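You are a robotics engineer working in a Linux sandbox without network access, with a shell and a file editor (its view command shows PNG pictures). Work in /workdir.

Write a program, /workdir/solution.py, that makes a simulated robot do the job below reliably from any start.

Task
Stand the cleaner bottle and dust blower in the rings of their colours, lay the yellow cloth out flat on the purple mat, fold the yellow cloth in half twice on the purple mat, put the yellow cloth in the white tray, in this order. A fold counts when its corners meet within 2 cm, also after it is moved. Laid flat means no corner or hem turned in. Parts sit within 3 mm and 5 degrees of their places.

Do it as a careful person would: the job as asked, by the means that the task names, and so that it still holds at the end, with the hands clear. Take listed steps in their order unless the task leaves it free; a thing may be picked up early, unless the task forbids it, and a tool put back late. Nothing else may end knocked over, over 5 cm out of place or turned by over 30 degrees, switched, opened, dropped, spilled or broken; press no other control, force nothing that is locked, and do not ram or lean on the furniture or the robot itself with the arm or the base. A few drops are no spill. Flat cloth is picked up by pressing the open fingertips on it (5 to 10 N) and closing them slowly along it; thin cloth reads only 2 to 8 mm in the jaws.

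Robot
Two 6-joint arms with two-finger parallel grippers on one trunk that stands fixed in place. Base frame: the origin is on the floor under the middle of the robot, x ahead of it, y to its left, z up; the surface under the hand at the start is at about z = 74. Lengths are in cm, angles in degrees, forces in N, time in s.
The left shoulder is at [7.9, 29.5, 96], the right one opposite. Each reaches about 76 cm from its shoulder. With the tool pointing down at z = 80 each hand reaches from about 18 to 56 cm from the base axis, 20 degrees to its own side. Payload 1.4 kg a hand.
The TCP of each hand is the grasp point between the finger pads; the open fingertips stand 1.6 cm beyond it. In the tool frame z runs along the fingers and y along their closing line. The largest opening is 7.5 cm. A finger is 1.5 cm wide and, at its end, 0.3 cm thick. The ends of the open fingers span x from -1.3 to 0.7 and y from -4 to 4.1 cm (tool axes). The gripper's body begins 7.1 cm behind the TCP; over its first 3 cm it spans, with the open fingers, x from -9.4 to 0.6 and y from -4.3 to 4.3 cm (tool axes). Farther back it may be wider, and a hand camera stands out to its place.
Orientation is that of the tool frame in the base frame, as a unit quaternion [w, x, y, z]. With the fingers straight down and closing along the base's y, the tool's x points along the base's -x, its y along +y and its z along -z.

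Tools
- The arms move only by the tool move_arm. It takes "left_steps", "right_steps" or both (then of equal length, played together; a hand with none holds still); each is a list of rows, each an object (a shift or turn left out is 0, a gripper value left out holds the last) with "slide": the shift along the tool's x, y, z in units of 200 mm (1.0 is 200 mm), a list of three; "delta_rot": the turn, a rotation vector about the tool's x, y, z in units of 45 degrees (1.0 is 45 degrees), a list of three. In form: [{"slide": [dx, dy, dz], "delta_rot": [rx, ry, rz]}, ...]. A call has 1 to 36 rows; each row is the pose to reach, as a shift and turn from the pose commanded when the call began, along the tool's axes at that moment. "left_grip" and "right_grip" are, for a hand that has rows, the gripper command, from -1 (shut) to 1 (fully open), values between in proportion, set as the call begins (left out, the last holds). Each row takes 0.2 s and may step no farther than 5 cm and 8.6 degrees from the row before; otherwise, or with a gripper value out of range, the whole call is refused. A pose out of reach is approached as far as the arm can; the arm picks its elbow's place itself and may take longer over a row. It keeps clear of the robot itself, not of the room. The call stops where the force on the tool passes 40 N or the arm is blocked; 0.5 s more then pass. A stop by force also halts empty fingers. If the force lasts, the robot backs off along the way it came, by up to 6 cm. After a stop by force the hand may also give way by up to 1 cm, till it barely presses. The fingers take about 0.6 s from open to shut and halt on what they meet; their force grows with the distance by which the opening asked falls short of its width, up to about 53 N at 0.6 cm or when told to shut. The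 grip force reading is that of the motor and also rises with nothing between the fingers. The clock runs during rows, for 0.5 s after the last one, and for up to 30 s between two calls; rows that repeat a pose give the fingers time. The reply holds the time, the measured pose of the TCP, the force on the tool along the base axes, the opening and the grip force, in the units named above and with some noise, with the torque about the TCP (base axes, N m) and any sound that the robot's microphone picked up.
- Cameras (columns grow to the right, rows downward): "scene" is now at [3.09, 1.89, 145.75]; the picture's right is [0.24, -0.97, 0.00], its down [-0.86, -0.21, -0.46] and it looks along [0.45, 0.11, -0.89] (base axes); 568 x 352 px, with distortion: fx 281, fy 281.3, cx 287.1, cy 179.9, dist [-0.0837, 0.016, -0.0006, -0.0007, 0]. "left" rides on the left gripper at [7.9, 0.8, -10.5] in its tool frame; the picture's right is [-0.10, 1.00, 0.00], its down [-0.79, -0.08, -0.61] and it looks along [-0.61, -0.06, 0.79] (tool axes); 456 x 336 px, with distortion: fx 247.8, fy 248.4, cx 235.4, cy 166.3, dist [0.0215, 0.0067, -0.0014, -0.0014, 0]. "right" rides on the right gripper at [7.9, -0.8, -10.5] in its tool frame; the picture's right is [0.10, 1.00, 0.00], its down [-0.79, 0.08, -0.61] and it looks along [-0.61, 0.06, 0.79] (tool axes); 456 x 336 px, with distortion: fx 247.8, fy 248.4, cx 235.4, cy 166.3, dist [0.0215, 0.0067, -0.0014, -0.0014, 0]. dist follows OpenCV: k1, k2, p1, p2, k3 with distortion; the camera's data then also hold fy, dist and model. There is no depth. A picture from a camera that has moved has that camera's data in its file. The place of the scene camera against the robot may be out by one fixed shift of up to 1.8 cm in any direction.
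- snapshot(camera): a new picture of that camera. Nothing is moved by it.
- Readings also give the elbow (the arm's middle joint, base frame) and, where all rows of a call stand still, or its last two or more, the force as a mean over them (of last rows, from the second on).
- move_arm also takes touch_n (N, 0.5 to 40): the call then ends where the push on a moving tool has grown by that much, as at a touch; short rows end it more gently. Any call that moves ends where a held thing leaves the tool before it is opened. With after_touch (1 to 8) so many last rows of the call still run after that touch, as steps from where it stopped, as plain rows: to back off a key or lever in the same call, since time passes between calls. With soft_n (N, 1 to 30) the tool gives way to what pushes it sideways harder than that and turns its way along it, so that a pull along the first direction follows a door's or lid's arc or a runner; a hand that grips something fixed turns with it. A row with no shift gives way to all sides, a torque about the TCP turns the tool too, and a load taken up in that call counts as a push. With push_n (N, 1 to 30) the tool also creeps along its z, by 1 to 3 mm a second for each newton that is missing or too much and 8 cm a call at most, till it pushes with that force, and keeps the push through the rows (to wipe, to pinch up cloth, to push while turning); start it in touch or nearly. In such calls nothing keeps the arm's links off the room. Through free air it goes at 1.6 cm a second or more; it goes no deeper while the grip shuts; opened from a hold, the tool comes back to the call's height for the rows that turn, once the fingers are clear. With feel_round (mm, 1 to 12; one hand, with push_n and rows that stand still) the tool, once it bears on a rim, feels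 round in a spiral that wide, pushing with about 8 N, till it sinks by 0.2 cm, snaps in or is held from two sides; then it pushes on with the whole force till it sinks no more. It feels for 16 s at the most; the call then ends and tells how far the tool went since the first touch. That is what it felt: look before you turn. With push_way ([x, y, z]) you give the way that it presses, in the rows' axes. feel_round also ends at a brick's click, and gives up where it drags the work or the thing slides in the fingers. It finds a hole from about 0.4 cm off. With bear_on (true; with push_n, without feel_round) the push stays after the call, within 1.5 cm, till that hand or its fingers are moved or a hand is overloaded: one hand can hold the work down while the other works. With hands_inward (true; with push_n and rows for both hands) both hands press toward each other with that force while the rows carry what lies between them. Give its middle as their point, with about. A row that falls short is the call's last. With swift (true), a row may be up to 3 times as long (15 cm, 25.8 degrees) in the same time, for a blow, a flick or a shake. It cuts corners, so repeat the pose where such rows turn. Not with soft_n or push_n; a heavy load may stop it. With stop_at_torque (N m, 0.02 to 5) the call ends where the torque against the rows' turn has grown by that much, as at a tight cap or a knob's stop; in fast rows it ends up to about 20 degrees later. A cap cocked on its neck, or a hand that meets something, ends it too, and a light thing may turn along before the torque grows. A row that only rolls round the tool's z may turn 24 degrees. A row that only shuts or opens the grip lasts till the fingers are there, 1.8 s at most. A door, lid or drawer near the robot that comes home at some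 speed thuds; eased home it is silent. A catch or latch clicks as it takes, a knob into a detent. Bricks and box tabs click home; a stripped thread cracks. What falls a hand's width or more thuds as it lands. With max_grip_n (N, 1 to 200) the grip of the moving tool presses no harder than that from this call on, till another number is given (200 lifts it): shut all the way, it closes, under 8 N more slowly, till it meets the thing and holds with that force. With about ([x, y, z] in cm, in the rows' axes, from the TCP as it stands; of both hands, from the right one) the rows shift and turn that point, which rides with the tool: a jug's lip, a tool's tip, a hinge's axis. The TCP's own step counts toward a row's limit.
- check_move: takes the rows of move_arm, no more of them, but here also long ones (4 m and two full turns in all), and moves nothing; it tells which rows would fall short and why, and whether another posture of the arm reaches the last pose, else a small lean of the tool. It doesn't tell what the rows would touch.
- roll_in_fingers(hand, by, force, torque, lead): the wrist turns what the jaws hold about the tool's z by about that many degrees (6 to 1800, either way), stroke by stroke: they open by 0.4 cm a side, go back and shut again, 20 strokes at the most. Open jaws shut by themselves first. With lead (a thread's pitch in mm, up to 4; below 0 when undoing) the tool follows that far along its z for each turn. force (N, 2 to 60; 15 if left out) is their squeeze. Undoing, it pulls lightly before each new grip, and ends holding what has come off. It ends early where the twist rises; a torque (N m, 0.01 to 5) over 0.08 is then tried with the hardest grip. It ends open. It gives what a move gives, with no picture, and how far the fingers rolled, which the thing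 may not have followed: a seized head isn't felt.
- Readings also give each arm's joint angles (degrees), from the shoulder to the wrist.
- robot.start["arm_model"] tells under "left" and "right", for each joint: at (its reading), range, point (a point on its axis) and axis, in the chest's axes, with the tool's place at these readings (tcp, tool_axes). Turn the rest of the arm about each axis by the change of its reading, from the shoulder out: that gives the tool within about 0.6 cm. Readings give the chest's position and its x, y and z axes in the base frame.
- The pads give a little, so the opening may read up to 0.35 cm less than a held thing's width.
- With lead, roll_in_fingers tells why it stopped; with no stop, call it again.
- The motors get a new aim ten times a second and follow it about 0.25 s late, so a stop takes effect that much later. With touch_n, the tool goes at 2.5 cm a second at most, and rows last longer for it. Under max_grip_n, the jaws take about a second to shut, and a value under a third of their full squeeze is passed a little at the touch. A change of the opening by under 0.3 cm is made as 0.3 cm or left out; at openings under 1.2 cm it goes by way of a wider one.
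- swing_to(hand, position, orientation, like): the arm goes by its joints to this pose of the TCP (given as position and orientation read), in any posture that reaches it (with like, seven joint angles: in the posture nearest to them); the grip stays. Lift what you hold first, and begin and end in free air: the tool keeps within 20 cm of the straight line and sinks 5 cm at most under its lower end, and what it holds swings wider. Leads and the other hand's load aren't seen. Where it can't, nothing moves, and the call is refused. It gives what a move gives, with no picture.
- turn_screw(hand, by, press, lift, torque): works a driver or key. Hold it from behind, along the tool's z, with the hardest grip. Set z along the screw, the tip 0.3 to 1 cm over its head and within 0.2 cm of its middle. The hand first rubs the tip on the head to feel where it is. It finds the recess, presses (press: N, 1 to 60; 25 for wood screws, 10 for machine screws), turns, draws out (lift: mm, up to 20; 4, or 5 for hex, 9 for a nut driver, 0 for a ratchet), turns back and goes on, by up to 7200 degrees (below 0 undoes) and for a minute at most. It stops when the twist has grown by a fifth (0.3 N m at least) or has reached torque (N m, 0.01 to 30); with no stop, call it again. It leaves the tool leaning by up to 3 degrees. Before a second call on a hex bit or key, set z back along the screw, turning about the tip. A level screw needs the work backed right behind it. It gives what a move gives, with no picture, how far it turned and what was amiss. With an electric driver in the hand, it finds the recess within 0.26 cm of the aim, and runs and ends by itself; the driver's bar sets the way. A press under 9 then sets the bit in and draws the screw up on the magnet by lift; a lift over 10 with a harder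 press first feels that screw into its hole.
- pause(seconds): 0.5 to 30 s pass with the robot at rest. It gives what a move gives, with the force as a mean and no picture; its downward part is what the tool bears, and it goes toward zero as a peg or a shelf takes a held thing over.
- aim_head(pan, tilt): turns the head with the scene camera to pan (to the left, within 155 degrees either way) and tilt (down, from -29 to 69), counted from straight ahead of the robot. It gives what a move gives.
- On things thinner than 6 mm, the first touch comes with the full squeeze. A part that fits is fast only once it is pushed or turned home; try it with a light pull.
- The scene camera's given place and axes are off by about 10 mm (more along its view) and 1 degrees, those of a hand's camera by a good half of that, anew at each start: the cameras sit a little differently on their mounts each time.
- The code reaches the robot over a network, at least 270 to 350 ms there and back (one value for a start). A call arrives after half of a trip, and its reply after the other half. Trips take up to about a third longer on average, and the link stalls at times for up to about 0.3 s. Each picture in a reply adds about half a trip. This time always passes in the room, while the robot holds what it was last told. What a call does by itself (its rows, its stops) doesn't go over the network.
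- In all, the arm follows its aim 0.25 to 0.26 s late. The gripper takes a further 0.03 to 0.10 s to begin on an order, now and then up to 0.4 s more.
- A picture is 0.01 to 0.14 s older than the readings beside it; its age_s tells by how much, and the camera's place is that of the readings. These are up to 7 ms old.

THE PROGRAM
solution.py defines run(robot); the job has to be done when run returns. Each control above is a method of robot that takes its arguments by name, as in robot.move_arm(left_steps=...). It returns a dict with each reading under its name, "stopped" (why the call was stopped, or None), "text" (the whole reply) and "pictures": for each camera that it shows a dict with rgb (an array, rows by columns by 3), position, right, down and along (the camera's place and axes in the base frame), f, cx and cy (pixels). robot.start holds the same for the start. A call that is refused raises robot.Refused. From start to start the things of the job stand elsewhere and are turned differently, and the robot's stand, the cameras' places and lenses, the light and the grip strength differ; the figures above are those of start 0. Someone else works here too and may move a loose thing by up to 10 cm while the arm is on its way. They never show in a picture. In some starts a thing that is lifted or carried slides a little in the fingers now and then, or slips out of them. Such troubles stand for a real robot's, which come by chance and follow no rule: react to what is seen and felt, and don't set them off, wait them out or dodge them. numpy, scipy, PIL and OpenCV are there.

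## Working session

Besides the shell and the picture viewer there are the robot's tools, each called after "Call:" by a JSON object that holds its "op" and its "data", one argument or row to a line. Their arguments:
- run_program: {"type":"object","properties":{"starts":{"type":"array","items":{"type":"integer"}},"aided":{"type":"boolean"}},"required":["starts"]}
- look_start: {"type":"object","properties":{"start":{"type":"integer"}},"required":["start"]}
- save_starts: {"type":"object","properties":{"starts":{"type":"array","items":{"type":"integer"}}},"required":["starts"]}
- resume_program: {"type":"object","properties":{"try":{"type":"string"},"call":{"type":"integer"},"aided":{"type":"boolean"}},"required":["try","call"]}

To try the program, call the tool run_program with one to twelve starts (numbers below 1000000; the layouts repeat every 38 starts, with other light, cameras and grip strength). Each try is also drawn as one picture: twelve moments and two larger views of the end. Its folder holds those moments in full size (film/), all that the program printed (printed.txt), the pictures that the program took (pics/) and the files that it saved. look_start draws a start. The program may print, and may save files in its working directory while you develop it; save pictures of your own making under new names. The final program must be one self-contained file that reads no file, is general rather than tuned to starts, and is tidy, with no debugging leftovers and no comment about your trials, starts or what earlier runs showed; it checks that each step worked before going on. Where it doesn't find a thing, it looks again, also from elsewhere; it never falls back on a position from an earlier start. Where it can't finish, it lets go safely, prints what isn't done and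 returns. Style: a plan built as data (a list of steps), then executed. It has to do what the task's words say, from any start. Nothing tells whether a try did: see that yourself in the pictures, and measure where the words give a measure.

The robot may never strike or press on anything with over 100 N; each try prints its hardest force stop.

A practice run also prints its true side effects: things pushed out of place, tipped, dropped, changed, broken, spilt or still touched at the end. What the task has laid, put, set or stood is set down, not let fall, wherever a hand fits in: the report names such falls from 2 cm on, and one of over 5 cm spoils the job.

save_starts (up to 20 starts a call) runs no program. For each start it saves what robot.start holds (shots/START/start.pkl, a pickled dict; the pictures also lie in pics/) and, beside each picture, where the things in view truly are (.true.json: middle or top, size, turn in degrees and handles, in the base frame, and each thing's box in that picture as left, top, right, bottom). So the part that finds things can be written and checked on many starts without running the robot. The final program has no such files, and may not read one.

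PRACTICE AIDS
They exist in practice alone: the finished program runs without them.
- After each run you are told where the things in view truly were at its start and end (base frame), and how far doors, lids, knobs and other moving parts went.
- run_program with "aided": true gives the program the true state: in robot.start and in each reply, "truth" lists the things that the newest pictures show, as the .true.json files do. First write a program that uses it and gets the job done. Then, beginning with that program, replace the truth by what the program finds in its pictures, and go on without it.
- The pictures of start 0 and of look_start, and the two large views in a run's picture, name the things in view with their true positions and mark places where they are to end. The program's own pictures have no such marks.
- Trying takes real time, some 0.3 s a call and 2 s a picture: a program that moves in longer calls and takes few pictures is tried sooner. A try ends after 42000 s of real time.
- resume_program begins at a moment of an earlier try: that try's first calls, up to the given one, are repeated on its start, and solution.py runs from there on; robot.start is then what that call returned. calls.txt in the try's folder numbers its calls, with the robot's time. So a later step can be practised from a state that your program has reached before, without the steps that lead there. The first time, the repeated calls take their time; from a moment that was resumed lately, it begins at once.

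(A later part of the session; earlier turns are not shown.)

```bash
cd /workdir && ls && wc -l src/*.py && ls runs | tail -30 && mkdir -p old/v8 && cp src/*.py old/v8/
```

```text
__pycache__
cases
dev
old
pics
runs
shots
solution.py
src
start0
view
   244 src/10_geometry.py
   137 src/20_rig.py
   176 src/30_survey.py
   208 src/40_things.py
   148 src/50_sheet.py
   175 src/60_job.py
   305 src/70_stand.py
   437 src/80_cloth.py
   156 src/85_fold.py
    35 src/90_plan.py
  2021 total
102_start13
103_start13
104_start17
105_start17
106_start17
107_start17
108_start1
108_start12
108_start13
108_start17
108_start2
108_start21
108_start27
108_start3
108_start34
108_start5
108_start8
108_start9
109_start1
109_start12
109_start2
109_start21
109_start34
109_start8
110_start1
110_start12
110_start2
110_start21
110_start34
110_start8
```

```bash
cd /workdir && cat src/70_stand.py
```

```text
class Stander:
    """Stands the bottle and the blower in their rings."""

    def __init__(self, worker):
        self.worker = worker
        self.rig, self.survey, self.poses = worker.rig, worker.survey, worker.poses

    def on_bench(self, point):
        x, y = self.survey.to_mat(point)
        return abs(x) < MAT[0] / 2 + 1 and abs(y) < 56

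    def ring_spot(self, thing):
        return self.worker.in_tray(RING_SPOTS[thing])

    def spot_in(self, views, thing):
        """Looks for a thing all over some pictures and notes its pose."""
        for view in views:
            RINGS[thing].blot(view, (self.ring_spot(thing), np.eye(3)), 1.0 if len(views) == 1 else 0.2)
        score, pose = thing.find(views, self.worker.table, self.on_bench)
        if score < 0.18:
            return False
        standing = pose[1][2, 2] > 0.9
        self.poses[thing] = thing.fit(views[0], pose, [1, 1, 0.2, 0.5, 0.5, 0.5] if standing else [1, 1, 0.6, 6, 6, 10])[1]
        return True

    def watch(self, hand, target, across, thing):
        """Brings a hand's camera to where it sees a point well, and as nearly across a bearing as may be."""
        worker, arm = self.worker, self.worker.arms[hand]
        options = []
        for reach, swing, height in itertools.product(range(20, 71, 4), range(-50, 51, 10), (14, 19, 24)):
            position = at(arm.linkage.base + reach * heading(arm.bearing_to(target) + swing), worker.table + height)
            way = target - position
            pose = position, facing(bearing(way), math.degrees(math.atan2(length(way[:2]) + 12, 5 - way[2])) - 26)
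            if arm.slack(pose) > 4:
                line = np.linspace(position + pose[1] @ self.survey.mounts[hand][0], target, 25)
                merit = 200 * abs(math.sin(math.radians(bearing(way) - across))) / max(length(line[0] - target), 30)
                options.append((merit + 2 * min(worker.margin(hand, [pose]), 1.5) + min(worker.free_space(line, thing).min(), 1), pose))
        worker.travel(hand, max(options, key=lambda option: option[0])[1], opening=JAWS, hold=1)

    def search_for(self, thing):
        """Looks round with the hands' cameras for a thing that the head's camera does not see."""
        worker = self.worker
        for hand, arm in worker.arms.items():
            for reach, twist in ((30, 0), (30, 50), (42, 85), (30, -50), (42, -85)):
                way = arm.bearing_to(self.survey.mat_middle)
                worker.travel(hand, (at(arm.linkage.base + reach * heading(way), worker.table + 22), facing(way + twist, 5)))
                view = self.survey.look(hand)
                if self.spot_in([view], thing):
                    return view
            worker.park(hand)
        raise Trouble(f"the {thing.name} is not in sight")

    def locate(self, thing, in_doubt):
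        """Finds the tray and both things; the one wanted also from the side if it may have fallen."""
        worker = self.worker
        view = worker.overview()
        if not worker.locate_tray(view) and not worker.tray:
            raise Trouble("the tray is not in sight")
        seen = {each: self.spot_in([view], each) for each in RINGS}
        if not seen[thing]:
            view = self.search_for(thing)
            worker.park()
        base, frame = self.poses[thing]
        if in_doubt or frame[2, 2] < 0.9:
            hand, middle = HANDS[int(self.survey.to_mat(base)[1] < 0)], base + frame[:, 2] * thing.middle
            self.watch(hand, middle, bearing(middle - view.position), thing)
            self.spot_in([self.survey.look(hand), view], thing)
            worker.park()

    @staticmethod
    def way_in(grasp):
        """The far and the near pose on the way to a grasp, then the grasp."""
        return [shifted(grasp, grasp[1] @ back) for back in ([3.5, 0, -13], [2, 0, -4], [0, 0, 0])]

    @staticmethod
    def upright(hold, spot, yaw):
        """The tool's pose that stands a held thing on a spot."""
        axis = hold[1][:, 2]
        axes = facing(yaw, math.degrees(math.atan2(-axis[0], -axis[2])))
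        axes = turn(np.degrees(np.cross(axes @ axis, UP))) @ axes
        return spot - axes @ hold[0], axes

    def best_setting(self, hand, thing, hold, spot):
        """Merit and yaw of the best way to stand a held thing on a spot."""
        options = []
        for twist in range(-90, 91, 15):
            yaw = self.worker.arms[hand].bearing_to(spot) + twist
            pose = self.upright(hold, spot, yaw)
            margin = self.worker.margin(hand, self.way_in(pose) + [shifted(pose, 5 * UP)], thing)
            options.append((min(margin, 1.5) - 0.008 * abs(twist), yaw))
        return max(options)

    def grasps(self, hand, thing):
        """Ways to take a thing where it is, the best first: merit, the tool's pose and the hold that it gives."""
        base, frame = self.poses[thing]
        axis = frame[:, 2]
        point = base + axis * GRIP_LEVEL[thing]
        if axis[2] > 0.9:
            way = self.worker.arms[hand].bearing_to(point)
            styles = [(way + twist, lean, 0.008 * abs(twist) + 0.02 * abs(lean - 22))
                      for lean in (14, 22, 32, 44, 56, 64, 72) for twist in range(-90, 91, 15)]
        else:
            styles = [(bearing(axis) + twist, lean, 0) for twist in (0, 180) for lean in (-33, -22, -10, 10, 25, 35, 44)]
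        options = []
        for yaw, lean, cost in styles:
            grasp = point, facing(yaw, lean)
            margin = self.worker.margin(hand, self.way_in(grasp) + [shifted(grasp, 5 * UP)], thing)
            options.append((min(margin, 1.5) - cost, grasp, ((base - point) @ grasp[1], grasp[1].T @ frame)))
        return sorted(options, key=lambda option: -option[0])

    def free_spots(self, thing):
        """Places on the mat where a thing can be put down for a new grasp, those near its ring first."""
        spots = at(self.survey.from_mat(grid(18, 6) - [4, 0]), self.worker.table)
        spots = spots[self.worker.free_space(spots + 3 * UP, thing) > 8]
        return spots[np.argsort(length(spots - self.ring_spot(thing)))][::2]

    def plan(self, thing):
        """Hand, grasp and the spot to stand the thing on: None for its ring, if one grasp allows that."""
        options = {}
        for hand in HANDS:
            for merit, grasp, hold in self.grasps(hand, thing):
                if merit > -1.3:
                    options.setdefault((hand, round(math.atan2(hold[1][0, 2], hold[1][2, 2]), 1)), (merit, grasp, hold))
        standing = self.poses[thing][1][2, 2] > 0.9
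        for spot in [None] * int(standing) + list(self.free_spots(thing)):
            plans = []
            for (hand, _), (merit, grasp, hold) in options.items():
                setting = self.best_setting(hand, thing, hold, self.ring_spot(thing) if spot is None else spot)[0]
                if setting > -0.3:
                    plans.append((merit + setting, hand, grasp, spot))
            if plans:
                return max(plans, key=lambda plan: plan[0])[1:]
        return None

    def lay_anew(self, thing):
        """Lays a fallen thing down where a hand can take it so as to stand it up."""
        merit, grasp, hand = max(((*self.grasps(hand, thing)[0][:2], hand) for hand in HANDS), key=lambda option: option[0])
        if merit < -1.3:
            raise Trouble(f"no hand gets at the {thing.name}")
        hold = self.pick(hand, thing, grasp)
        if hold is None:
            return
        for spot in self.free_spots(thing)[::-1]:
            for twist in (80, -80, 120, -120, 40, -40, 0):
                pose = spot + thing.radius * UP, turn([0, 0, twist]) @ grasp[1]
                if self.worker.margin(hand, self.way_in(pose), load=(thing, hold)) > 1:
                    self.poses[thing] = pose[0] + pose[1] @ hold[0], pose[1] @ hold[1]
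                    if self.plan(thing):
                        self.worker.travel(hand, shifted(pose, 4 * UP), (thing, hold), step=2.5)
                        self.rig.move({hand: shifted(pose, -0.3 * UP)}, step=0.5, touch_n=7)
                        return self.let_go(hand)
        self.rig.move({hand: grasp}, step=0.5, touch_n=7)
        self.let_go(hand)
        raise Trouble(f"the {thing.name} cannot be stood up")

    def pick(self, hand, thing, grasp):
        """Goes to a thing, looking again on the way, and grips it; gives the hold, or None if that failed."""
        worker, arm = self.worker, self.worker.arms[hand]
        if not worker.travel(hand, self.way_in(grasp)[0], opening=JAWS, hold=1):
            return None
        standing = self.poses[thing][1][2, 2] > 0.9
        spread = [1, 1, 0.25, 1, 1, 1] if standing else [1, 1, 0.6, 6, 6, 10]
        for stage in (1, 2, 3):
            view = self.survey.look(hand)
            score, pose = thing.search(view, self.poses[thing], 3 if stage == 1 else 0.9, 0.3)
            share, pose = thing.fit(view, pose, spread)
            point = pose[0] + pose[1][:, 2] * GRIP_LEVEL[thing]
            if score < 0.2 or share < 0.4 or length(point - grasp[0]) > (4, 1.5, 1)[stage - 1]:
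                self.rig.move({hand: self.way_in(grasp)[0]})
                return None
            self.poses[thing] = pose
            twist = 0 if standing else wrap(bearing(pose[1][:, 2]) - bearing(grasp[1][:, 1]) - 90, 180)
            grasp = point, turn([0, 0, twist]) @ grasp[1]
            if not self.rig.move({hand: self.way_in(grasp)[min(stage, 2)]}, step=2, hold=1, exact=stage > 1):
                self.rig.move({hand: self.way_in(grasp)[0]})
                return None
        position, axes = arm.pose
        hold = (pose[0] - position) @ axes * [1, 0, 1], axes.T @ pose[1]
        self.rig.grip([hand], 0, max_grip_n=20)
        self.rig.grip([hand], 0)
        if not (self.holding(hand) and self.rig.move({hand: shifted(arm.goal, 5 * UP)}, step=1.5)):
            self.let_go(hand)
            return None
        return hold

    def holding(self, hand):
        return 2.5 < self.worker.arms[hand].gap < 5.4

    def let_go(self, hand):
        self.rig.grip([hand], JAWS)
        self.rig.move({hand: self.way_in(self.worker.arms[hand].goal)[1::-1]}, step=2, hold=1)

    def held_pose(self, hand, hold):
        position, axes = self.worker.arms[hand].pose
        return position + axes @ hold[0], axes @ hold[1]

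    def see_hold(self, hand, views, thing, hold):
        """The hold as the hand's own picture and one from the side show it, and the shares of edges found.

        The thing may have slid or swung between the fingers. The second camera is put where it agrees with the first."""
        own, side = views
        position, axes = self.worker.arms[hand].pose

        def swung(pose, hinge, angles):
            return [(position + change @ (pose[0] - position), change @ pose[1]) for change in turn(np.outer(angles, hinge))]

        held = self.held_pose(hand, hold)
        aside = HELD_ASIDE[thing].follow(side, swung(held, axes[:, 1], range(-48, 49, 6)), grid(6, 0.4) @ side.axes.T[:2])
        pitched = swung(held, axes[:, 1], turn_of(aside[1][1] @ held[1].T) @ axes[:, 1] + np.array([-3, 0, 3]))
        slides = np.array([-slide * aside[1][1][:, 2] + y * axes[:, 1] for slide in np.arange(-1.2, 4, 0.15) for y in (-0.2, 0, 0.2)])
        ahead = HELD_AHEAD[thing].follow(own, [pose for each in pitched for pose in swung(each, axes[:, 0], range(-12, 13, 2))], slides)
        base, frame = ahead[1]
        side.position = side.position + base - aside[1][0]
        self.pitches = np.round([turn_of(f @ held[1].T) @ axes[:, 1] for f in (aside[1][1], frame)])
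        return ((base - position) @ axes, axes.T @ frame), [ahead[0], aside[0]]

    def sight(self, hand, thing, hold, spot=None):
        """The hold, and the place of the ring near a spot, as the cameras of both hands show them; None if they are in doubt."""
        views = self.survey.look(hand), self.survey.look(other(hand))
        (hold, shares), miss = self.see_hold(hand, views, thing, hold), 0
        if spot is not None:
            ring, tops = RINGS[thing], []
            hull = HELD_AHEAD[thing].hull(self.held_pose(hand, hold))
            for view in views:
                view.mask_out(hull[hull[:, 2] > spot[2] + ring.height])
                share, (base, _) = ring.follow(view, [(spot, np.eye(3))], grid(3, 0.2) @ view.axes.T[:2])
                shares.append(share)
                tops.append(base + ring.height * UP)
            top, miss = crossing(views, tops)
            spot = top - ring.height * UP
        self.last = shares, miss
        return (hold, spot) if min(shares) > 0.3 and abs(miss) < 0.5 else None

    def lower(self, hand, hold, spot, yaw, rim):
        """Lowers the held thing till it bears on a spot or on a rim round it; gives how high its foot is then."""
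        height = self.held_pose(hand, hold)[0][2] - spot[2]
        for touch in (5, 7, 8, 9):
            self.rig.move({hand: self.upright(hold, spot - 0.9 * UP, yaw)}, step=0.4, exact=touch == 5, touch_n=touch)
            before, height = height, self.held_pose(hand, hold)[0][2] - spot[2]
            if height < 0.3 or abs(height - rim) < 0.5 or (touch > 5 and before - height < 0.25) or not self.holding(hand):
                break
        return height

    def set_down(self, hand, thing, hold, spot, in_ring):
        """Stands the held thing on a spot of the mat, or in its ring near that spot; gives whether it did, and the hold."""
        worker, arm = self.worker, self.worker.arms[hand]
        rim, yaw = RINGS[thing].height * in_ring, self.best_setting(hand, thing, hold, spot)[1]
        worker.travel(hand, self.upright(hold, spot + (rim + 2.5) * UP, yaw), (thing, hold), step=2.5, hold=1)
        self.watch(other(hand), spot + (rim / 2 + 0.5) * UP, yaw, thing)
        for attempt in range(12):
            if not self.holding(hand):
                break
            seen = self.sight(hand, thing, hold, spot if in_ring else None)
            if seen:
                hold, spot = seen[0], seen[1] if in_ring else spot
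            if worker.margin(hand, [self.upright(hold, spot, yaw)], thing) < -0.7:
                break
            foot, frame = self.held_pose(hand, hold)
            height, off = foot[2] - spot[2], length(foot[:2] - spot[:2]) * in_ring
            if seen and off < 0.25 + 0.01 * attempt and length(frame[:2, 2]) < 0.06 and height < rim + 2.2:
                height = self.lower(hand, hold, spot, yaw, rim)
                if height < 0.7 and self.holding(hand):
                    self.poses[thing] = spot, np.eye(3)
                    return True, hold
            if height < rim + 0.6:
                self.rig.move({hand: shifted(arm.goal, (rim + 1.4 - height) * UP)}, step=1)
            hover = rim + (1.2 if seen else 1.5 + attempt % 3)
            self.rig.move({hand: self.upright(hold, spot + hover * UP, yaw)}, step=0.7, hold=1, exact=True)
        self.rig.move({hand: shifted(arm.goal, 3 * UP)}, step=1)
        return False, hold

    def stands(self, view, thing):
        """Whether a picture shows the thing upright in its ring."""
        ring, shifts = RINGS[thing], grid(4, 0.2) @ view.axes.T[:2]
        share, pose = thing.follow(view, [(self.poses[thing][0], np.eye(3))], shifts)
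        hull = thing.hull(pose)
        view.mask_out(hull[hull[:, 2] > pose[0][2] + ring.height])
        ring_share, seat = ring.follow(view, [pose], shifts / 2)
        self.last = share, ring_share, length(np.cross(seat[0] - pose[0], unit(seat[0] - view.position)))
        return min(share, ring_share) > 0.4 and length(np.cross(seat[0] - pose[0], unit(seat[0] - view.position))) < 0.6

    def stand(self, thing):
        for attempt in range(10):
            self.locate(thing, attempt > 0)
            plan = self.plan(thing)
            if plan is None:
                self.lay_anew(thing)
                continue
            hand, grasp, spot = plan
            hold = self.pick(hand, thing, grasp)
            if hold is None:
                continue
            seated, hold = self.set_down(hand, thing, hold, self.ring_spot(thing), True) if spot is None else (False, hold)
            if not seated and self.holding(hand):
                self.worker.park(other(hand))
                spots = self.free_spots(thing) if spot is None else [spot]
                spot = max(spots, key=lambda spot: min(self.best_setting(hand, thing, hold, spot)[0], 1))
                if not self.set_down(hand, thing, hold, spot, False)[0]:
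                    self.rig.move({hand: shifted(self.worker.arms[hand].goal, -10 * UP)}, step=0.5, touch_n=6)
            self.let_go(hand)
            if seated and all(self.stands(self.survey.look(each), thing) for each in HANDS):
                return
        raise Trouble(f"the {thing.name} does not stand in its ring")
```

```bash
cd /workdir && cat src/80_cloth.py
```

```text
# ---------------------------------------------------------------- handling the cloth

PINCH = 4.0             # the opening from which the cloth is pinched up
TIP_DEPTH = 3.5         # from a corner to the middle of a pinch that has both fingers on the cloth
SPAN = 27.9             # between two such pinches when their hem is straight
ROUNDS = 14             # how often the cloth is laid down anew at most, till it lies flat
SQUARE = SIDE / 2 * np.array([(-1, -1), (1, -1), (1, 1), (-1, 1)])
NEAR, FAR, LEFT, RIGHT = [3, 0], [2, 1], [2, 3], [0, 1]     # the corners that the left and the right hand take for a hem
BLUNT = 1.3             # how far the outline may stay from a corner of a flat cloth
DENT = 1.1              # how far a hem may fall short of the line between its corners
EMPTY = 0.08            # the opening under which the jaws hold nothing


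class Draper:
    """Pinches up the cloth, carries it over the mat and lets go of it."""

    def __init__(self, worker):
        self.worker = worker
        self.rig, self.survey, self.arms = worker.rig, worker.survey, worker.arms
        self.held = set()

    def survey_bench(self):
        """Looks at the cloth and chooses the line along which it is laid: before the robot, on the mat, clear of the tray."""
        view = self.worker.overview()
        self.worker.locate_tray(view)
        x, y = self.survey.to_mat(np.mean([arm.linkage.base for arm in self.arms.values()], 0))
        tray = self.survey.to_mat(self.worker.tray[0])[1] - TRAY[1] / 2
        middle = min(np.clip(y, -4.5, 2), tray - SIDE / 2 - 2)
        self.origin = np.array([x - 6, middle])
        self.near = -MAT[0] / 2 - self.origin[0]
        self.wall, self.mat_side, self.robot_line, self.tray_side = np.array([-52, -MAT[1] / 2, y, tray]) - middle
        return Sheet(view, self.survey)

    def spot(self, ahead, aside):
        return self.survey.from_mat(self.origin + [ahead, aside])

    def on_bench(self, point):
        return self.survey.to_mat(point) - self.origin

    def on_mat(self, points):
        """Whether points lie on the mat or, where the tray leaves too little of it free, just beside it."""
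        ahead, aside = self.on_bench(points).T
        return ahead.min() > self.near and aside.min() > min(self.mat_side, -SIDE / 2 - 2.4) and aside.max() < self.tray_side - 0.5

    def above(self, point, height, axes):
        """Fingertips at a height over a point."""
        return at(point, self.worker.table + height), axes

    def tips(self, hand, ahead, aside, height, yaw, lean=8):
        """Fingertips over a spot of the bench; the yaw counts from its forward way, as far as the wrist turns."""
        spot = self.spot(ahead, aside)
        way = self.arms[hand].bearing_to(spot)
        return self.above(spot, height, facing(way + np.clip(wrap(self.survey.mat_yaw + yaw - way), -105, 105), lean))

    def touching(self, point, axes, height):
        """The tool's pose that has the fingertips at a height over a point."""
        return at(point, self.worker.table + height) - TIP * axes[:, 2], axes

    def place_of(self, hand):
        return self.worker.tips(hand)[0][:2]

    def fingertips(self, hand):
        position, axes = self.arms[hand].pose
        return position + TIP * axes[:, 2]

    def height(self, hand):
        return self.fingertips(hand)[2] - self.worker.table

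    def sheet(self, camera="scene", height=0.2):
        return Sheet(self.survey.look(camera), self.survey, height)

    def postures(self, hand, point, ridge, twists=(0, 12, -12, 25, -25)):
        """Ways to pinch at a point, facing along the ridge that is to rise, the best first: merit and the tool's axes."""
        options = []
        for twist in twists:
            for lean in (-20, -8, 0, 8, 16, 24, 31, 38, 44):
                axes = facing(bearing(ridge) + twist, lean)
                margin = self.worker.margin(hand, [self.touching(point, axes, height) for height in (0, 7)])
                options.append((min(margin, 1.5) - 0.03 * abs(wrap(twist, 180)) - 0.01 * abs(lean - 8), axes))
        return sorted(options, key=lambda option: -option[0])

    def pair_postures(self, points, ridges, **wishes):
        """Merit and axes of the best way for both hands to pinch at once."""
        options = [[(merit, axes, self.arms[hand].balls(self.touching(points[hand], axes, 0)))
                    for merit, axes in self.postures(hand, points[hand], ridges[hand], **wishes)[:14]] for hand in HANDS]
        pairs = [((a[0], b[0], min(room_between(a[2], b[2]) - ARMS_APART - 2, 1.5)), a[1], b[1]) for a in options[0] for b in options[1]]
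        merits, *axes = max(pairs, key=lambda pair: 2 * min(pair[0]) + sum(pair[0]))
        return min(merits), dict(zip(HANDS, axes))

    def hover(self, points, axes, height=6.0, opening=PINCH):
        """Brings the fingers over their points, the nearer one first unless the other hand is in its way."""
        goals = {hand: self.touching(point, axes[hand], height) for hand, point in points.items()}
        for hand in sorted(goals, key=lambda hand: (self.worker.margin(hand, [goals[hand]]) < 0, goals[hand][0][0])):
            if not self.worker.travel(hand, goals[hand], opening=opening, hold=1, max_grip_n=200):
                raise Setback("the hands do not get at the yellow cloth")

    def bear_down(self, hands, force, shifts=None, step=0.8, **options):
        """Keeps the fingertips pressed on the table, at rest or while they slide."""
        down = unit(np.mean([self.arms[hand].told[1].T @ -UP for hand in hands], 0))
        self.rig.move({hand: shifted(self.arms[hand].goal, at(shifts[hand], 0) if shifts else 0) for hand in hands},
                      step=step, push_n=force, push_way=down.tolist(), **options)

    def settle(self, hands, force):
        """Lowers the fingertips till they bear on what is under them."""
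        for _ in range(4):
            before = {hand: self.height(hand) for hand in hands}
            self.bear_down(hands, force, hold=3)
            if all(before[hand] - self.height(hand) < 0.3 for hand in hands):
                return

    def press(self, points, axes, force, stack=0.0):
        """Sets the fingertips down on the cloth."""
        for height, step in ((2.4, 2), (0.7, 0.8)):
            self.rig.move({hand: self.touching(points[hand], axes[hand], stack + height) for hand in points}, step=step, exact=True)
        self.settle(points, force)

    def slide(self, shifts, force=4, step=0.8):
        """Slides the pressed fingertips, and the top layer of the cloth with them; friction makes the arms trail their command."""
        goals = {hand: self.fingertips(hand)[:2] + shift for hand, shift in shifts.items()}
        ways, ahead = {hand: unit(shift) for hand, shift in shifts.items()}, {hand: -length(shift) for hand, shift in shifts.items()}
        for share in (1, 0.6, 0.6, 0.6, 0.6, 0.6, 0.6, 0.6):
            rests = {hand: (goal - self.fingertips(hand)[:2]) @ ways[hand] for hand, goal in goals.items()}
            rests = {hand: max(share * rest, 0.3) for hand, rest in rests.items() if rest > 0.15 and ahead[hand] < 2.5}
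            if not rests:
                break
            self.bear_down(rests, force, {hand: rest * ways[hand] for hand, rest in rests.items()}, step, hold=1)
            ahead.update({hand: ahead[hand] + rest for hand, rest in rests.items()})
        self.bear_down(ways, force, {hand: -0.6 * max(ahead[hand], 0) * way for hand, way in ways.items()})

    def pinch(self, points, axes, forces=(7, 10), give=0.0):
        """Presses the open fingertips on the cloth and closes them along it; where that leaves them empty, harder.

        Two hands give way toward each other meanwhile, by as much as their pinches gather of the cloth between them."""
        for force in forces:
            self.press(points, axes, force)
            middle = np.mean(list(points.values()), 0)
            self.bear_down(points, force, {hand: give * unit(middle - point) for hand, point in points.items()}, hold=7, opening=0)
            self.held.update(points)
            if not self.worker.sweep({hand: [self.above(self.place_of(hand), 1.8, axes[hand])] for hand in points}, step=1):
                self.rig.grip(points, 0)
            points = {hand: points[hand] for hand in points if self.arms[hand].gap < EMPTY}
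            if not points:
                return
            self.held.difference_update(points)
            self.rig.grip(points, PINCH + 1)
        raise Setback("the fingers came up empty")

    def carry(self, ways, **options):
        if not self.worker.sweep(ways, **options) or any(self.arms[hand].gap < EMPTY for hand in self.held):
            raise Setback("the yellow cloth did not come along")

    def rise(self, hands, height=8.0):
        self.held.difference_update(hands)
        self.worker.sweep({hand: [shifted(self.worker.tips(hand), up * UP) for up in (1.5, height)] for hand in hands})

    def lower(self, hands, height):
        self.worker.sweep({hand: [self.above(self.place_of(hand), height, self.worker.tips(hand)[1])] for hand in hands},
                          step=0.6, exact=True)

    def release(self, *hands):
        """Lets go just over the table, so that no fold is pressed into the cloth."""
        self.lower(hands, 1.2)
        self.rig.grip(hands, PINCH)
        self.rise(hands)

    def put_down(self):
        """Lays down whatever the hands still hold, and gets them clear of it."""
        holding = [hand for hand in HANDS if hand in self.held and self.arms[hand].gap >= EMPTY]
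        for hand in HANDS:
            if hand not in holding and length(self.arms[hand].pose[0] - self.worker.parked(hand)[0]) > 2:
                self.rig.grip([hand], PINCH)
                self.rise([hand], max(2, 10 - self.height(hand)))
                self.worker.park(hand)
        if holding:
            middle = self.on_bench(np.mean([self.place_of(hand) for hand in holding], 0))
            shift = self.spot(*np.clip(middle, (32, self.wall + 28), (52, self.tray_side - 18))) - self.spot(*middle)
            self.worker.sweep({hand: [self.above(self.place_of(hand) + shift, height, self.worker.tips(hand)[1])
                                      for height in (max(self.height(hand), 7), 2)] for hand in holding})
            self.release(*holding)
        self.held.clear()


class Spreader(Draper):
    """Lays the cloth out flat. It is held by ridges that run into its corners, as any other crease would turn one in."""

    def middle(self):
        return self.on_bench((self.place_of("left") + self.place_of("right")) / 2)

    def carry_pair(self, stations, yaws, **options):
        """Carries the cloth between both hands; a station gives ahead, aside, height, their distance and their lean."""
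        self.carry({hand: [self.tips(hand, ahead, aside + SIGN[hand] * span / 2, height, yaw, lean)
                           for ahead, aside, height, span, lean in stations] for hand, yaw in zip(HANDS, yaws)}, **options)

    def pinch_tips(self, tips, axes, depth=TIP_DEPTH):
        """Pinches tips of the outline, each given with its way into the cloth, after a look from close by."""
        self.hover({hand: tip + depth * inward for hand, (tip, inward) in tips.items()}, axes, 5)
        points = {}
        for hand, (tip, inward) in tips.items():
            close = self.sheet(hand)
            points[hand] = close.points[close.extreme(-inward, tip)] + depth * inward
        self.pinch(points, axes, give=1.8)

    def pinch_tip(self, hand, tip, inward, way=-1, depth=TIP_DEPTH):
        """Pinches one tip, facing into the cloth or, with a way of -1, out of it."""
        merit, axes = self.postures(hand, tip + depth * inward, way * inward)[0]
        if merit < -0.5:
            raise Setback("no hand gets at the yellow cloth")
        self.pinch_tips({hand: (tip, inward)}, {hand: axes}, depth)

    def reachable_tips(self, hand, sheet):
        tips = [sheet.corner(index)[:2] for index in sheet.tips()]
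        return [(tip, inward) for tip, inward in tips if self.postures(hand, tip + TIP_DEPTH * inward, -inward)[0][0] > 0.5]

    def fetch(self, tip, inward):
        """Lifts the cloth with the left hand and lays it where the right one gets at it."""
        self.pinch_tip("left", tip, inward)
        here = self.on_bench(self.place_of("left"))
        self.carry({"left": [self.tips("left", *here, 20, -20), self.tips("left", 34, min(here[1], 12), 46, -30),
                             self.tips("left", 34, 6, 30, -30), self.tips("left", 36, -10, 3, -40)]})
        self.release("left")

    def trail(self):
        """Lets the cloth hang from the right hand and trails it over the bench; a corner ends farthest from the hand."""
        start = np.array([38.0, min(self.tray_side - 11, 17)])
        yaw = -math.degrees(math.asin(min((start[1] - self.wall - 14) / 52, 1)))
        start[0] -= 14 * heading(yaw)[0]
        here = self.on_bench(self.place_of("right"))
        self.carry({"right": [shifted(self.worker.tips("right"), 9 * UP), self.tips("right", *(here + start) / 2, 36, 0, 25),
                              self.tips("right", *start, 51, yaw, 35)]}, step=2.8, hold=4)
        self.carry({"right": [self.tips("right", *(start + far * heading(yaw)), height, yaw, lean)
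                              for far, height, lean in ((7, 45, 35), (41, 8, 15), (52, 2.5, 8))]})

    def hold_diagonal(self, tip, inward):
        """Trails the cloth by its farthest tip till it is as long as its diagonal, then takes that one's other end too."""
        for _ in range(3):
            self.pinch_tip("right", tip, inward)
            self.trail()
            sheet, held = self.sheet(), self.place_of("right")
            tip, inward, _ = sheet.corner(length(sheet.points - held).argmax())
            if length(tip - held) > DIAGONAL - TIP_DEPTH - 4:
                return self.pinch_tip("left", tip, inward, 1)
            self.release("right")
        raise Setback("no corner of the yellow cloth is to be found")

    def lay_triangle(self):
        """Lays the cloth down folded along the diagonal between the hands, its free corners away from the robot."""
        span, aside, yaws = DIAGONAL - 2 * TIP_DEPTH, max(min(self.tray_side - 28, -3), self.wall + 33.5), (-90, -90)
        self.carry_pair([(*(self.middle() + [58, aside]) / 2, 18, span - 1, 0), (60, aside, 28, span, 0)], yaws, hold=3)
        self.carry_pair([(53, aside, 23, span, 0), (35, aside, 6, span, 0), (30, aside, 2, span - 2, 0)], yaws)
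        self.release("left")
        self.worker.park("left")

    def open_out(self, sheet, attempt):
        """Gets two neighbouring corners of the heap into the hands and lays the cloth down by them."""
        tips = self.reachable_tips("right", sheet)
        if not tips:
            tips = self.reachable_tips("left", sheet)
            if not tips:
                raise Setback("no hand gets at the yellow cloth")
            return self.fetch(*tips[attempt % len(tips)])
        self.hold_diagonal(*tips[attempt % len(tips)])
        self.lay_triangle()
        sheet = self.sheet()
        self.pinch_tip("left", *sheet.corner(sheet.extreme(heading(self.survey.mat_yaw)))[:2], depth=TIP_DEPTH + 1)
        self.lay(1, SPAN - 0.3)

    @staticmethod
    def hem_ends(square, pair):
        """For the hands that hold a hem of a square: their places, the way out across the hem and their ways out along it."""
        corners = square[pair]
        across, along = unit(corners.mean(0) - square.mean(0)), unit(corners[0] - corners[1])
        return ({hand: corners.mean(0) - 2.5 * across + sign * (SPAN - 0.3) / 2 * along for hand, sign in SIGN.items()}, across,
                {hand: sign * along for hand, sign in SIGN.items()})

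    def set_down(self, square, pair, axes):
        """Sets the held hem down a little short of its place, spreads the pinches on the table and strokes them out."""
        points, across, along = self.hem_ends(square, pair)
        self.carry({hand: [self.above(points[hand] - 3 * across, 3, axes[hand])] for hand in HANDS}, step=1.6)
        self.carry({hand: [self.above(points[hand] - 2.5 * across, 0.6, axes[hand])] for hand in HANDS}, step=0.7, exact=True)
        self.bear_down(HANDS, 5, hold=3)
        self.bear_down(HANDS, 5, hold=5, opening=PINCH + 0.6)
        self.slide({hand: 2.5 * across + 2 * along[hand] for hand in HANDS})
        self.rise(HANDS)

    def lay(self, way, span):
        """Hangs the cloth up by a hem and lays it down away from the robot or, with a way of -1, toward it."""
        start, lean, pair = (22.5, 20, FAR) if way > 0 else (68, 8, NEAR)
        square = np.array([self.spot(*corner) for corner in SQUARE + [max(self.near + 19.5, 44.5 - way), 0]])
        yaws, end = (45 * way, -45 * way), self.on_bench(square[pair[0]])[0]
        axes = {hand: self.postures(hand, square[k] - 2.5 * unit(square[k] - square.mean(0)), heading(self.survey.mat_yaw + yaw))[0][1]
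                for hand, k, yaw in zip(HANDS, pair, yaws)}
        self.carry_pair([(*(self.middle() + [start + 8 * way, 0]) / 2, 20, span - 0.3, 8), (start + 7 * way, 0, 38, span, lean),
                         (start, 0, 37, span, lean)], yaws, hold=4)
        self.carry_pair([(start + 6 * way, 0, 30.5, span, lean), (end - 9 * way, 0, 7, span, lean)], yaws)
        self.set_down(square, pair, axes)

    def lift_hem(self, quad, pair):
        """Lifts a hem a little by its corners and draws it taut, so that what is tucked under drops out."""
        square = self.square_for(quad.tips)
        inward = unit(square.mean(0) - square)
        merit, axes = self.pair_postures(dict(zip(HANDS, (square + 2.5 * inward)[pair])), dict(zip(HANDS, inward[pair])),
                                         twists=(0, 15, -15, 180, 165, -165))
        if merit < 0:
            return False
        self.pinch_tips({hand: (quad.tips[k], inward[k]) for hand, k in zip(HANDS, pair)}, axes)
        points, across, along = self.hem_ends(square, pair)
        self.carry({hand: [self.above(points[hand] - 6 * across + 0.5 * along[hand], 8, axes[hand])] for hand in HANDS}, step=1.6, hold=2)
        self.set_down(square, pair, axes)
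        return True

    def hems_of(self, sheet):
        """Stretches of the outline that may be whole hems, the cleanest first: their flaw and the indices of their ends."""
        tips, found = sheet.tips(), []
        for first in tips:
            for last in tips:
                span = length(sheet.points[first] - sheet.points[last])
                if 24 < span < SIDE + 2 and sheet.bulge(first, last) < 6:
                    angles = sum(max(abs(sheet.corner(index)[2] - 95) - 15, 0) for index in (first, last))
                    found.append((max(SIDE - 2 - span, 0) + max(sheet.bulge(first, last) - 1.6, 0) + angles / 10, first, last))
        return sorted(found)

    def lay_by_hem(self, sheet, ways=(1, -1)):
        """Lays the cloth down anew by the cleanest hem that the hands get at."""
        options = []
        for flaw, *ends in self.hems_of(sheet)[:4]:
            for way in ways:
                if way * unit(np.diff(self.on_bench(sheet.points[ends]), axis=0))[0, 1] < 0.6:
                    continue
                tips = {hand: sheet.corner(index, 7)[:2] for hand, index in zip(HANDS[::-way], ends)}
                merit, axes = self.pair_postures({hand: tip + TIP_DEPTH * inward for hand, (tip, inward) in tips.items()},
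                                                 {hand: -way * inward for hand, (_, inward) in tips.items()})
                if merit > 0:
                    options.append((flaw - merit, way, tips, axes))
        if not options:
            return False
        _, way, tips, axes = min(options, key=lambda option: option[0])
        self.pinch_tips(tips, axes)
        self.lay(way, min(length(self.place_of("left") - self.place_of("right")) + 2, SPAN + 0.6))
        return True

    def square_for(self, tips):
        """The corners of the flat cloth in a good place, as near to most of these tips as can be."""
        model, weights = SQUARE @ [1, 1j], np.ones(4)
        tips = self.on_bench(tips) @ [1, 1j]
        for _ in range(12):
            middle, centre = np.average([tips, model], 1, weights)
            spin = np.exp(1j * np.clip(np.angle(weights @ ((tips - middle) * np.conj(model - centre))), -0.13, 0.13))
            square = middle + (model - centre) * spin
            weights = 1 / np.maximum(np.abs(square - tips), 0.4)
        square = np.c_[square.real, square.imag]
        low, high = square.min(0), square.max(0)
        square += np.minimum([66, min(self.tray_side - 1.5, SIDE / 2 + 4)] - high, 0)
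        square += np.maximum([max(self.near + 1.2, 24), max(self.mat_side + 1, -SIDE / 2 - 4)] - square.min(0), 0)
        return np.array([self.spot(*corner) for corner in square])

    def stretch(self, quad, pair):
        """Presses on two corners and draws them to where they belong, which pulls the pleats out between them."""
        square = self.square_for(quad.tips)
        outward = unit(square - square.mean(0))
        points, shifts = quad.tips - 2.8 * outward, square + 0.5 * outward - quad.tips
        ends = dict(zip(HANDS, (points + shifts)[pair]))
        ways = {hand: heading(self.arms[hand].bearing_to(end)) for hand, end in ends.items()}
        merit, axes = self.pair_postures(ends, ways, twists=(0, 25, -25, 50, -50))
        if merit < 0:
            return False
        self.hover(dict(zip(HANDS, points[pair])), axes, 5, 0)
        self.press(dict(zip(HANDS, points[pair])), axes, 4, 0.3)
        self.slide(dict(zip(HANDS, shifts[pair])))
        self.rise(HANDS, 6)
        return True

    def smooth(self, quad, k):
        """Pins the cloth with one fingertip and strokes a corner out with the other by opening the hand."""
        hand, corner, out = HANDS[k < 2], quad.corners[k], -unit(quad.hems(k).sum(0))
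        merit, axes = self.postures(hand, corner - 3 * out, left_of(out), (0, 15, -15, 30, -30, 180, 165, -165, 150, -150))[0]
        if merit < 0:
            return False
        way = unit(axes[:2, 1]) * np.sign(axes[:2, 1] @ out)
        axes = turn(at(left_of(way), 0) * -2) @ axes
        start = corner - 6.8 * way - 0.7 * np.clip(-8 * axes[2, 0], -1, 1) * axes[:2, 0]
        self.hover({hand: start}, {hand: axes}, 4, 0)
        self.press({hand: start}, {hand: axes}, 5)
        for opening in (2.5, 5, JAWS):
            self.bear_down([hand], 5, {hand: start + opening / 2 * way - self.fingertips(hand)[:2]}, 0.7, hold=1, opening=opening)
        self.rise([hand], 5)
        return True

    def remedies(self, quad):
        """What may be done about the flaws of a cloth that lies open, the most promising first."""
        square = self.square_for(quad.tips)
        needs = square - quad.tips
        if length(needs).max() > 12 or quad.blunt.max() > 4:
            return []
        gains = (needs * unit(square - square.mean(0))).sum(1) + 0.5 * length(needs)
        pulls = [(gains[pair].sum() + length(np.subtract(*square[pair])) - length(np.subtract(*quad.tips[pair])), pair)
                 for pair in (NEAR, FAR, LEFT, RIGHT, [2, 0], [3, 1]) if quad.angles[pair].max() < 120]
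        found = [(gain - 2, self.stretch, pair) for gain, pair in pulls if gain > 2]
        found += [(2 * blunt, self.smooth, k) for k, blunt in enumerate(quad.blunt) if blunt > BLUNT]
        found += [(dent, self.lift_hem, pair) for dent, pair in zip(quad.dents, (RIGHT, FAR, LEFT, NEAR)) if dent > DENT]
        found += [(0.1, self.lift_hem, pair) for pair in (NEAR, FAR) if quad.blunt[pair].max() > BLUNT]
        return [remedy[1:] for remedy in sorted(found, key=lambda remedy: -remedy[0])]

    def mend(self, sheet, tried):
        """Tries the best remedy that has not been tried yet."""
        quad = Quad(sheet, self.survey.mat_yaw)
        for act, place in self.remedies(quad):
            if tried.count((act, place)) < 1 + (act == self.stretch):
                tried.append((act, place))
                if act(quad, place):
                    return True
        return False

    def is_flat(self, sheet):
        """Whether the cloth lies flat on the mat, where it can be folded."""
        quad = Quad(sheet, self.survey.mat_yaw)
        ahead, aside = self.on_bench(quad.middle)
        return (quad.measures(SIDE, SIDE, 1.1) and quad.ragged < 1.0 and quad.blunt.max() < BLUNT and self.on_mat(quad.corners) and
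                40 < ahead < 51 and abs(aside) < 4.5 and abs(wrap(bearing(quad.ahead) - self.survey.mat_yaw)) < 12)

    def spread(self):
        heaps, tried = 0, []
        for _ in range(ROUNDS):
            try:
                sheet = self.survey_bench()
                if self.is_flat(sheet):
                    return
                if sheet.share > 0.78 and len(tried) < 8 and self.mend(sheet, tried):
                    continue
                tried = []
                if not (sheet.share > 0.6 and self.lay_by_hem(sheet)):
                    heaps += 1
                    self.open_out(sheet, heaps - 1)
            except Setback:
                self.put_down()
        raise Trouble("the yellow cloth does not lie flat")
```

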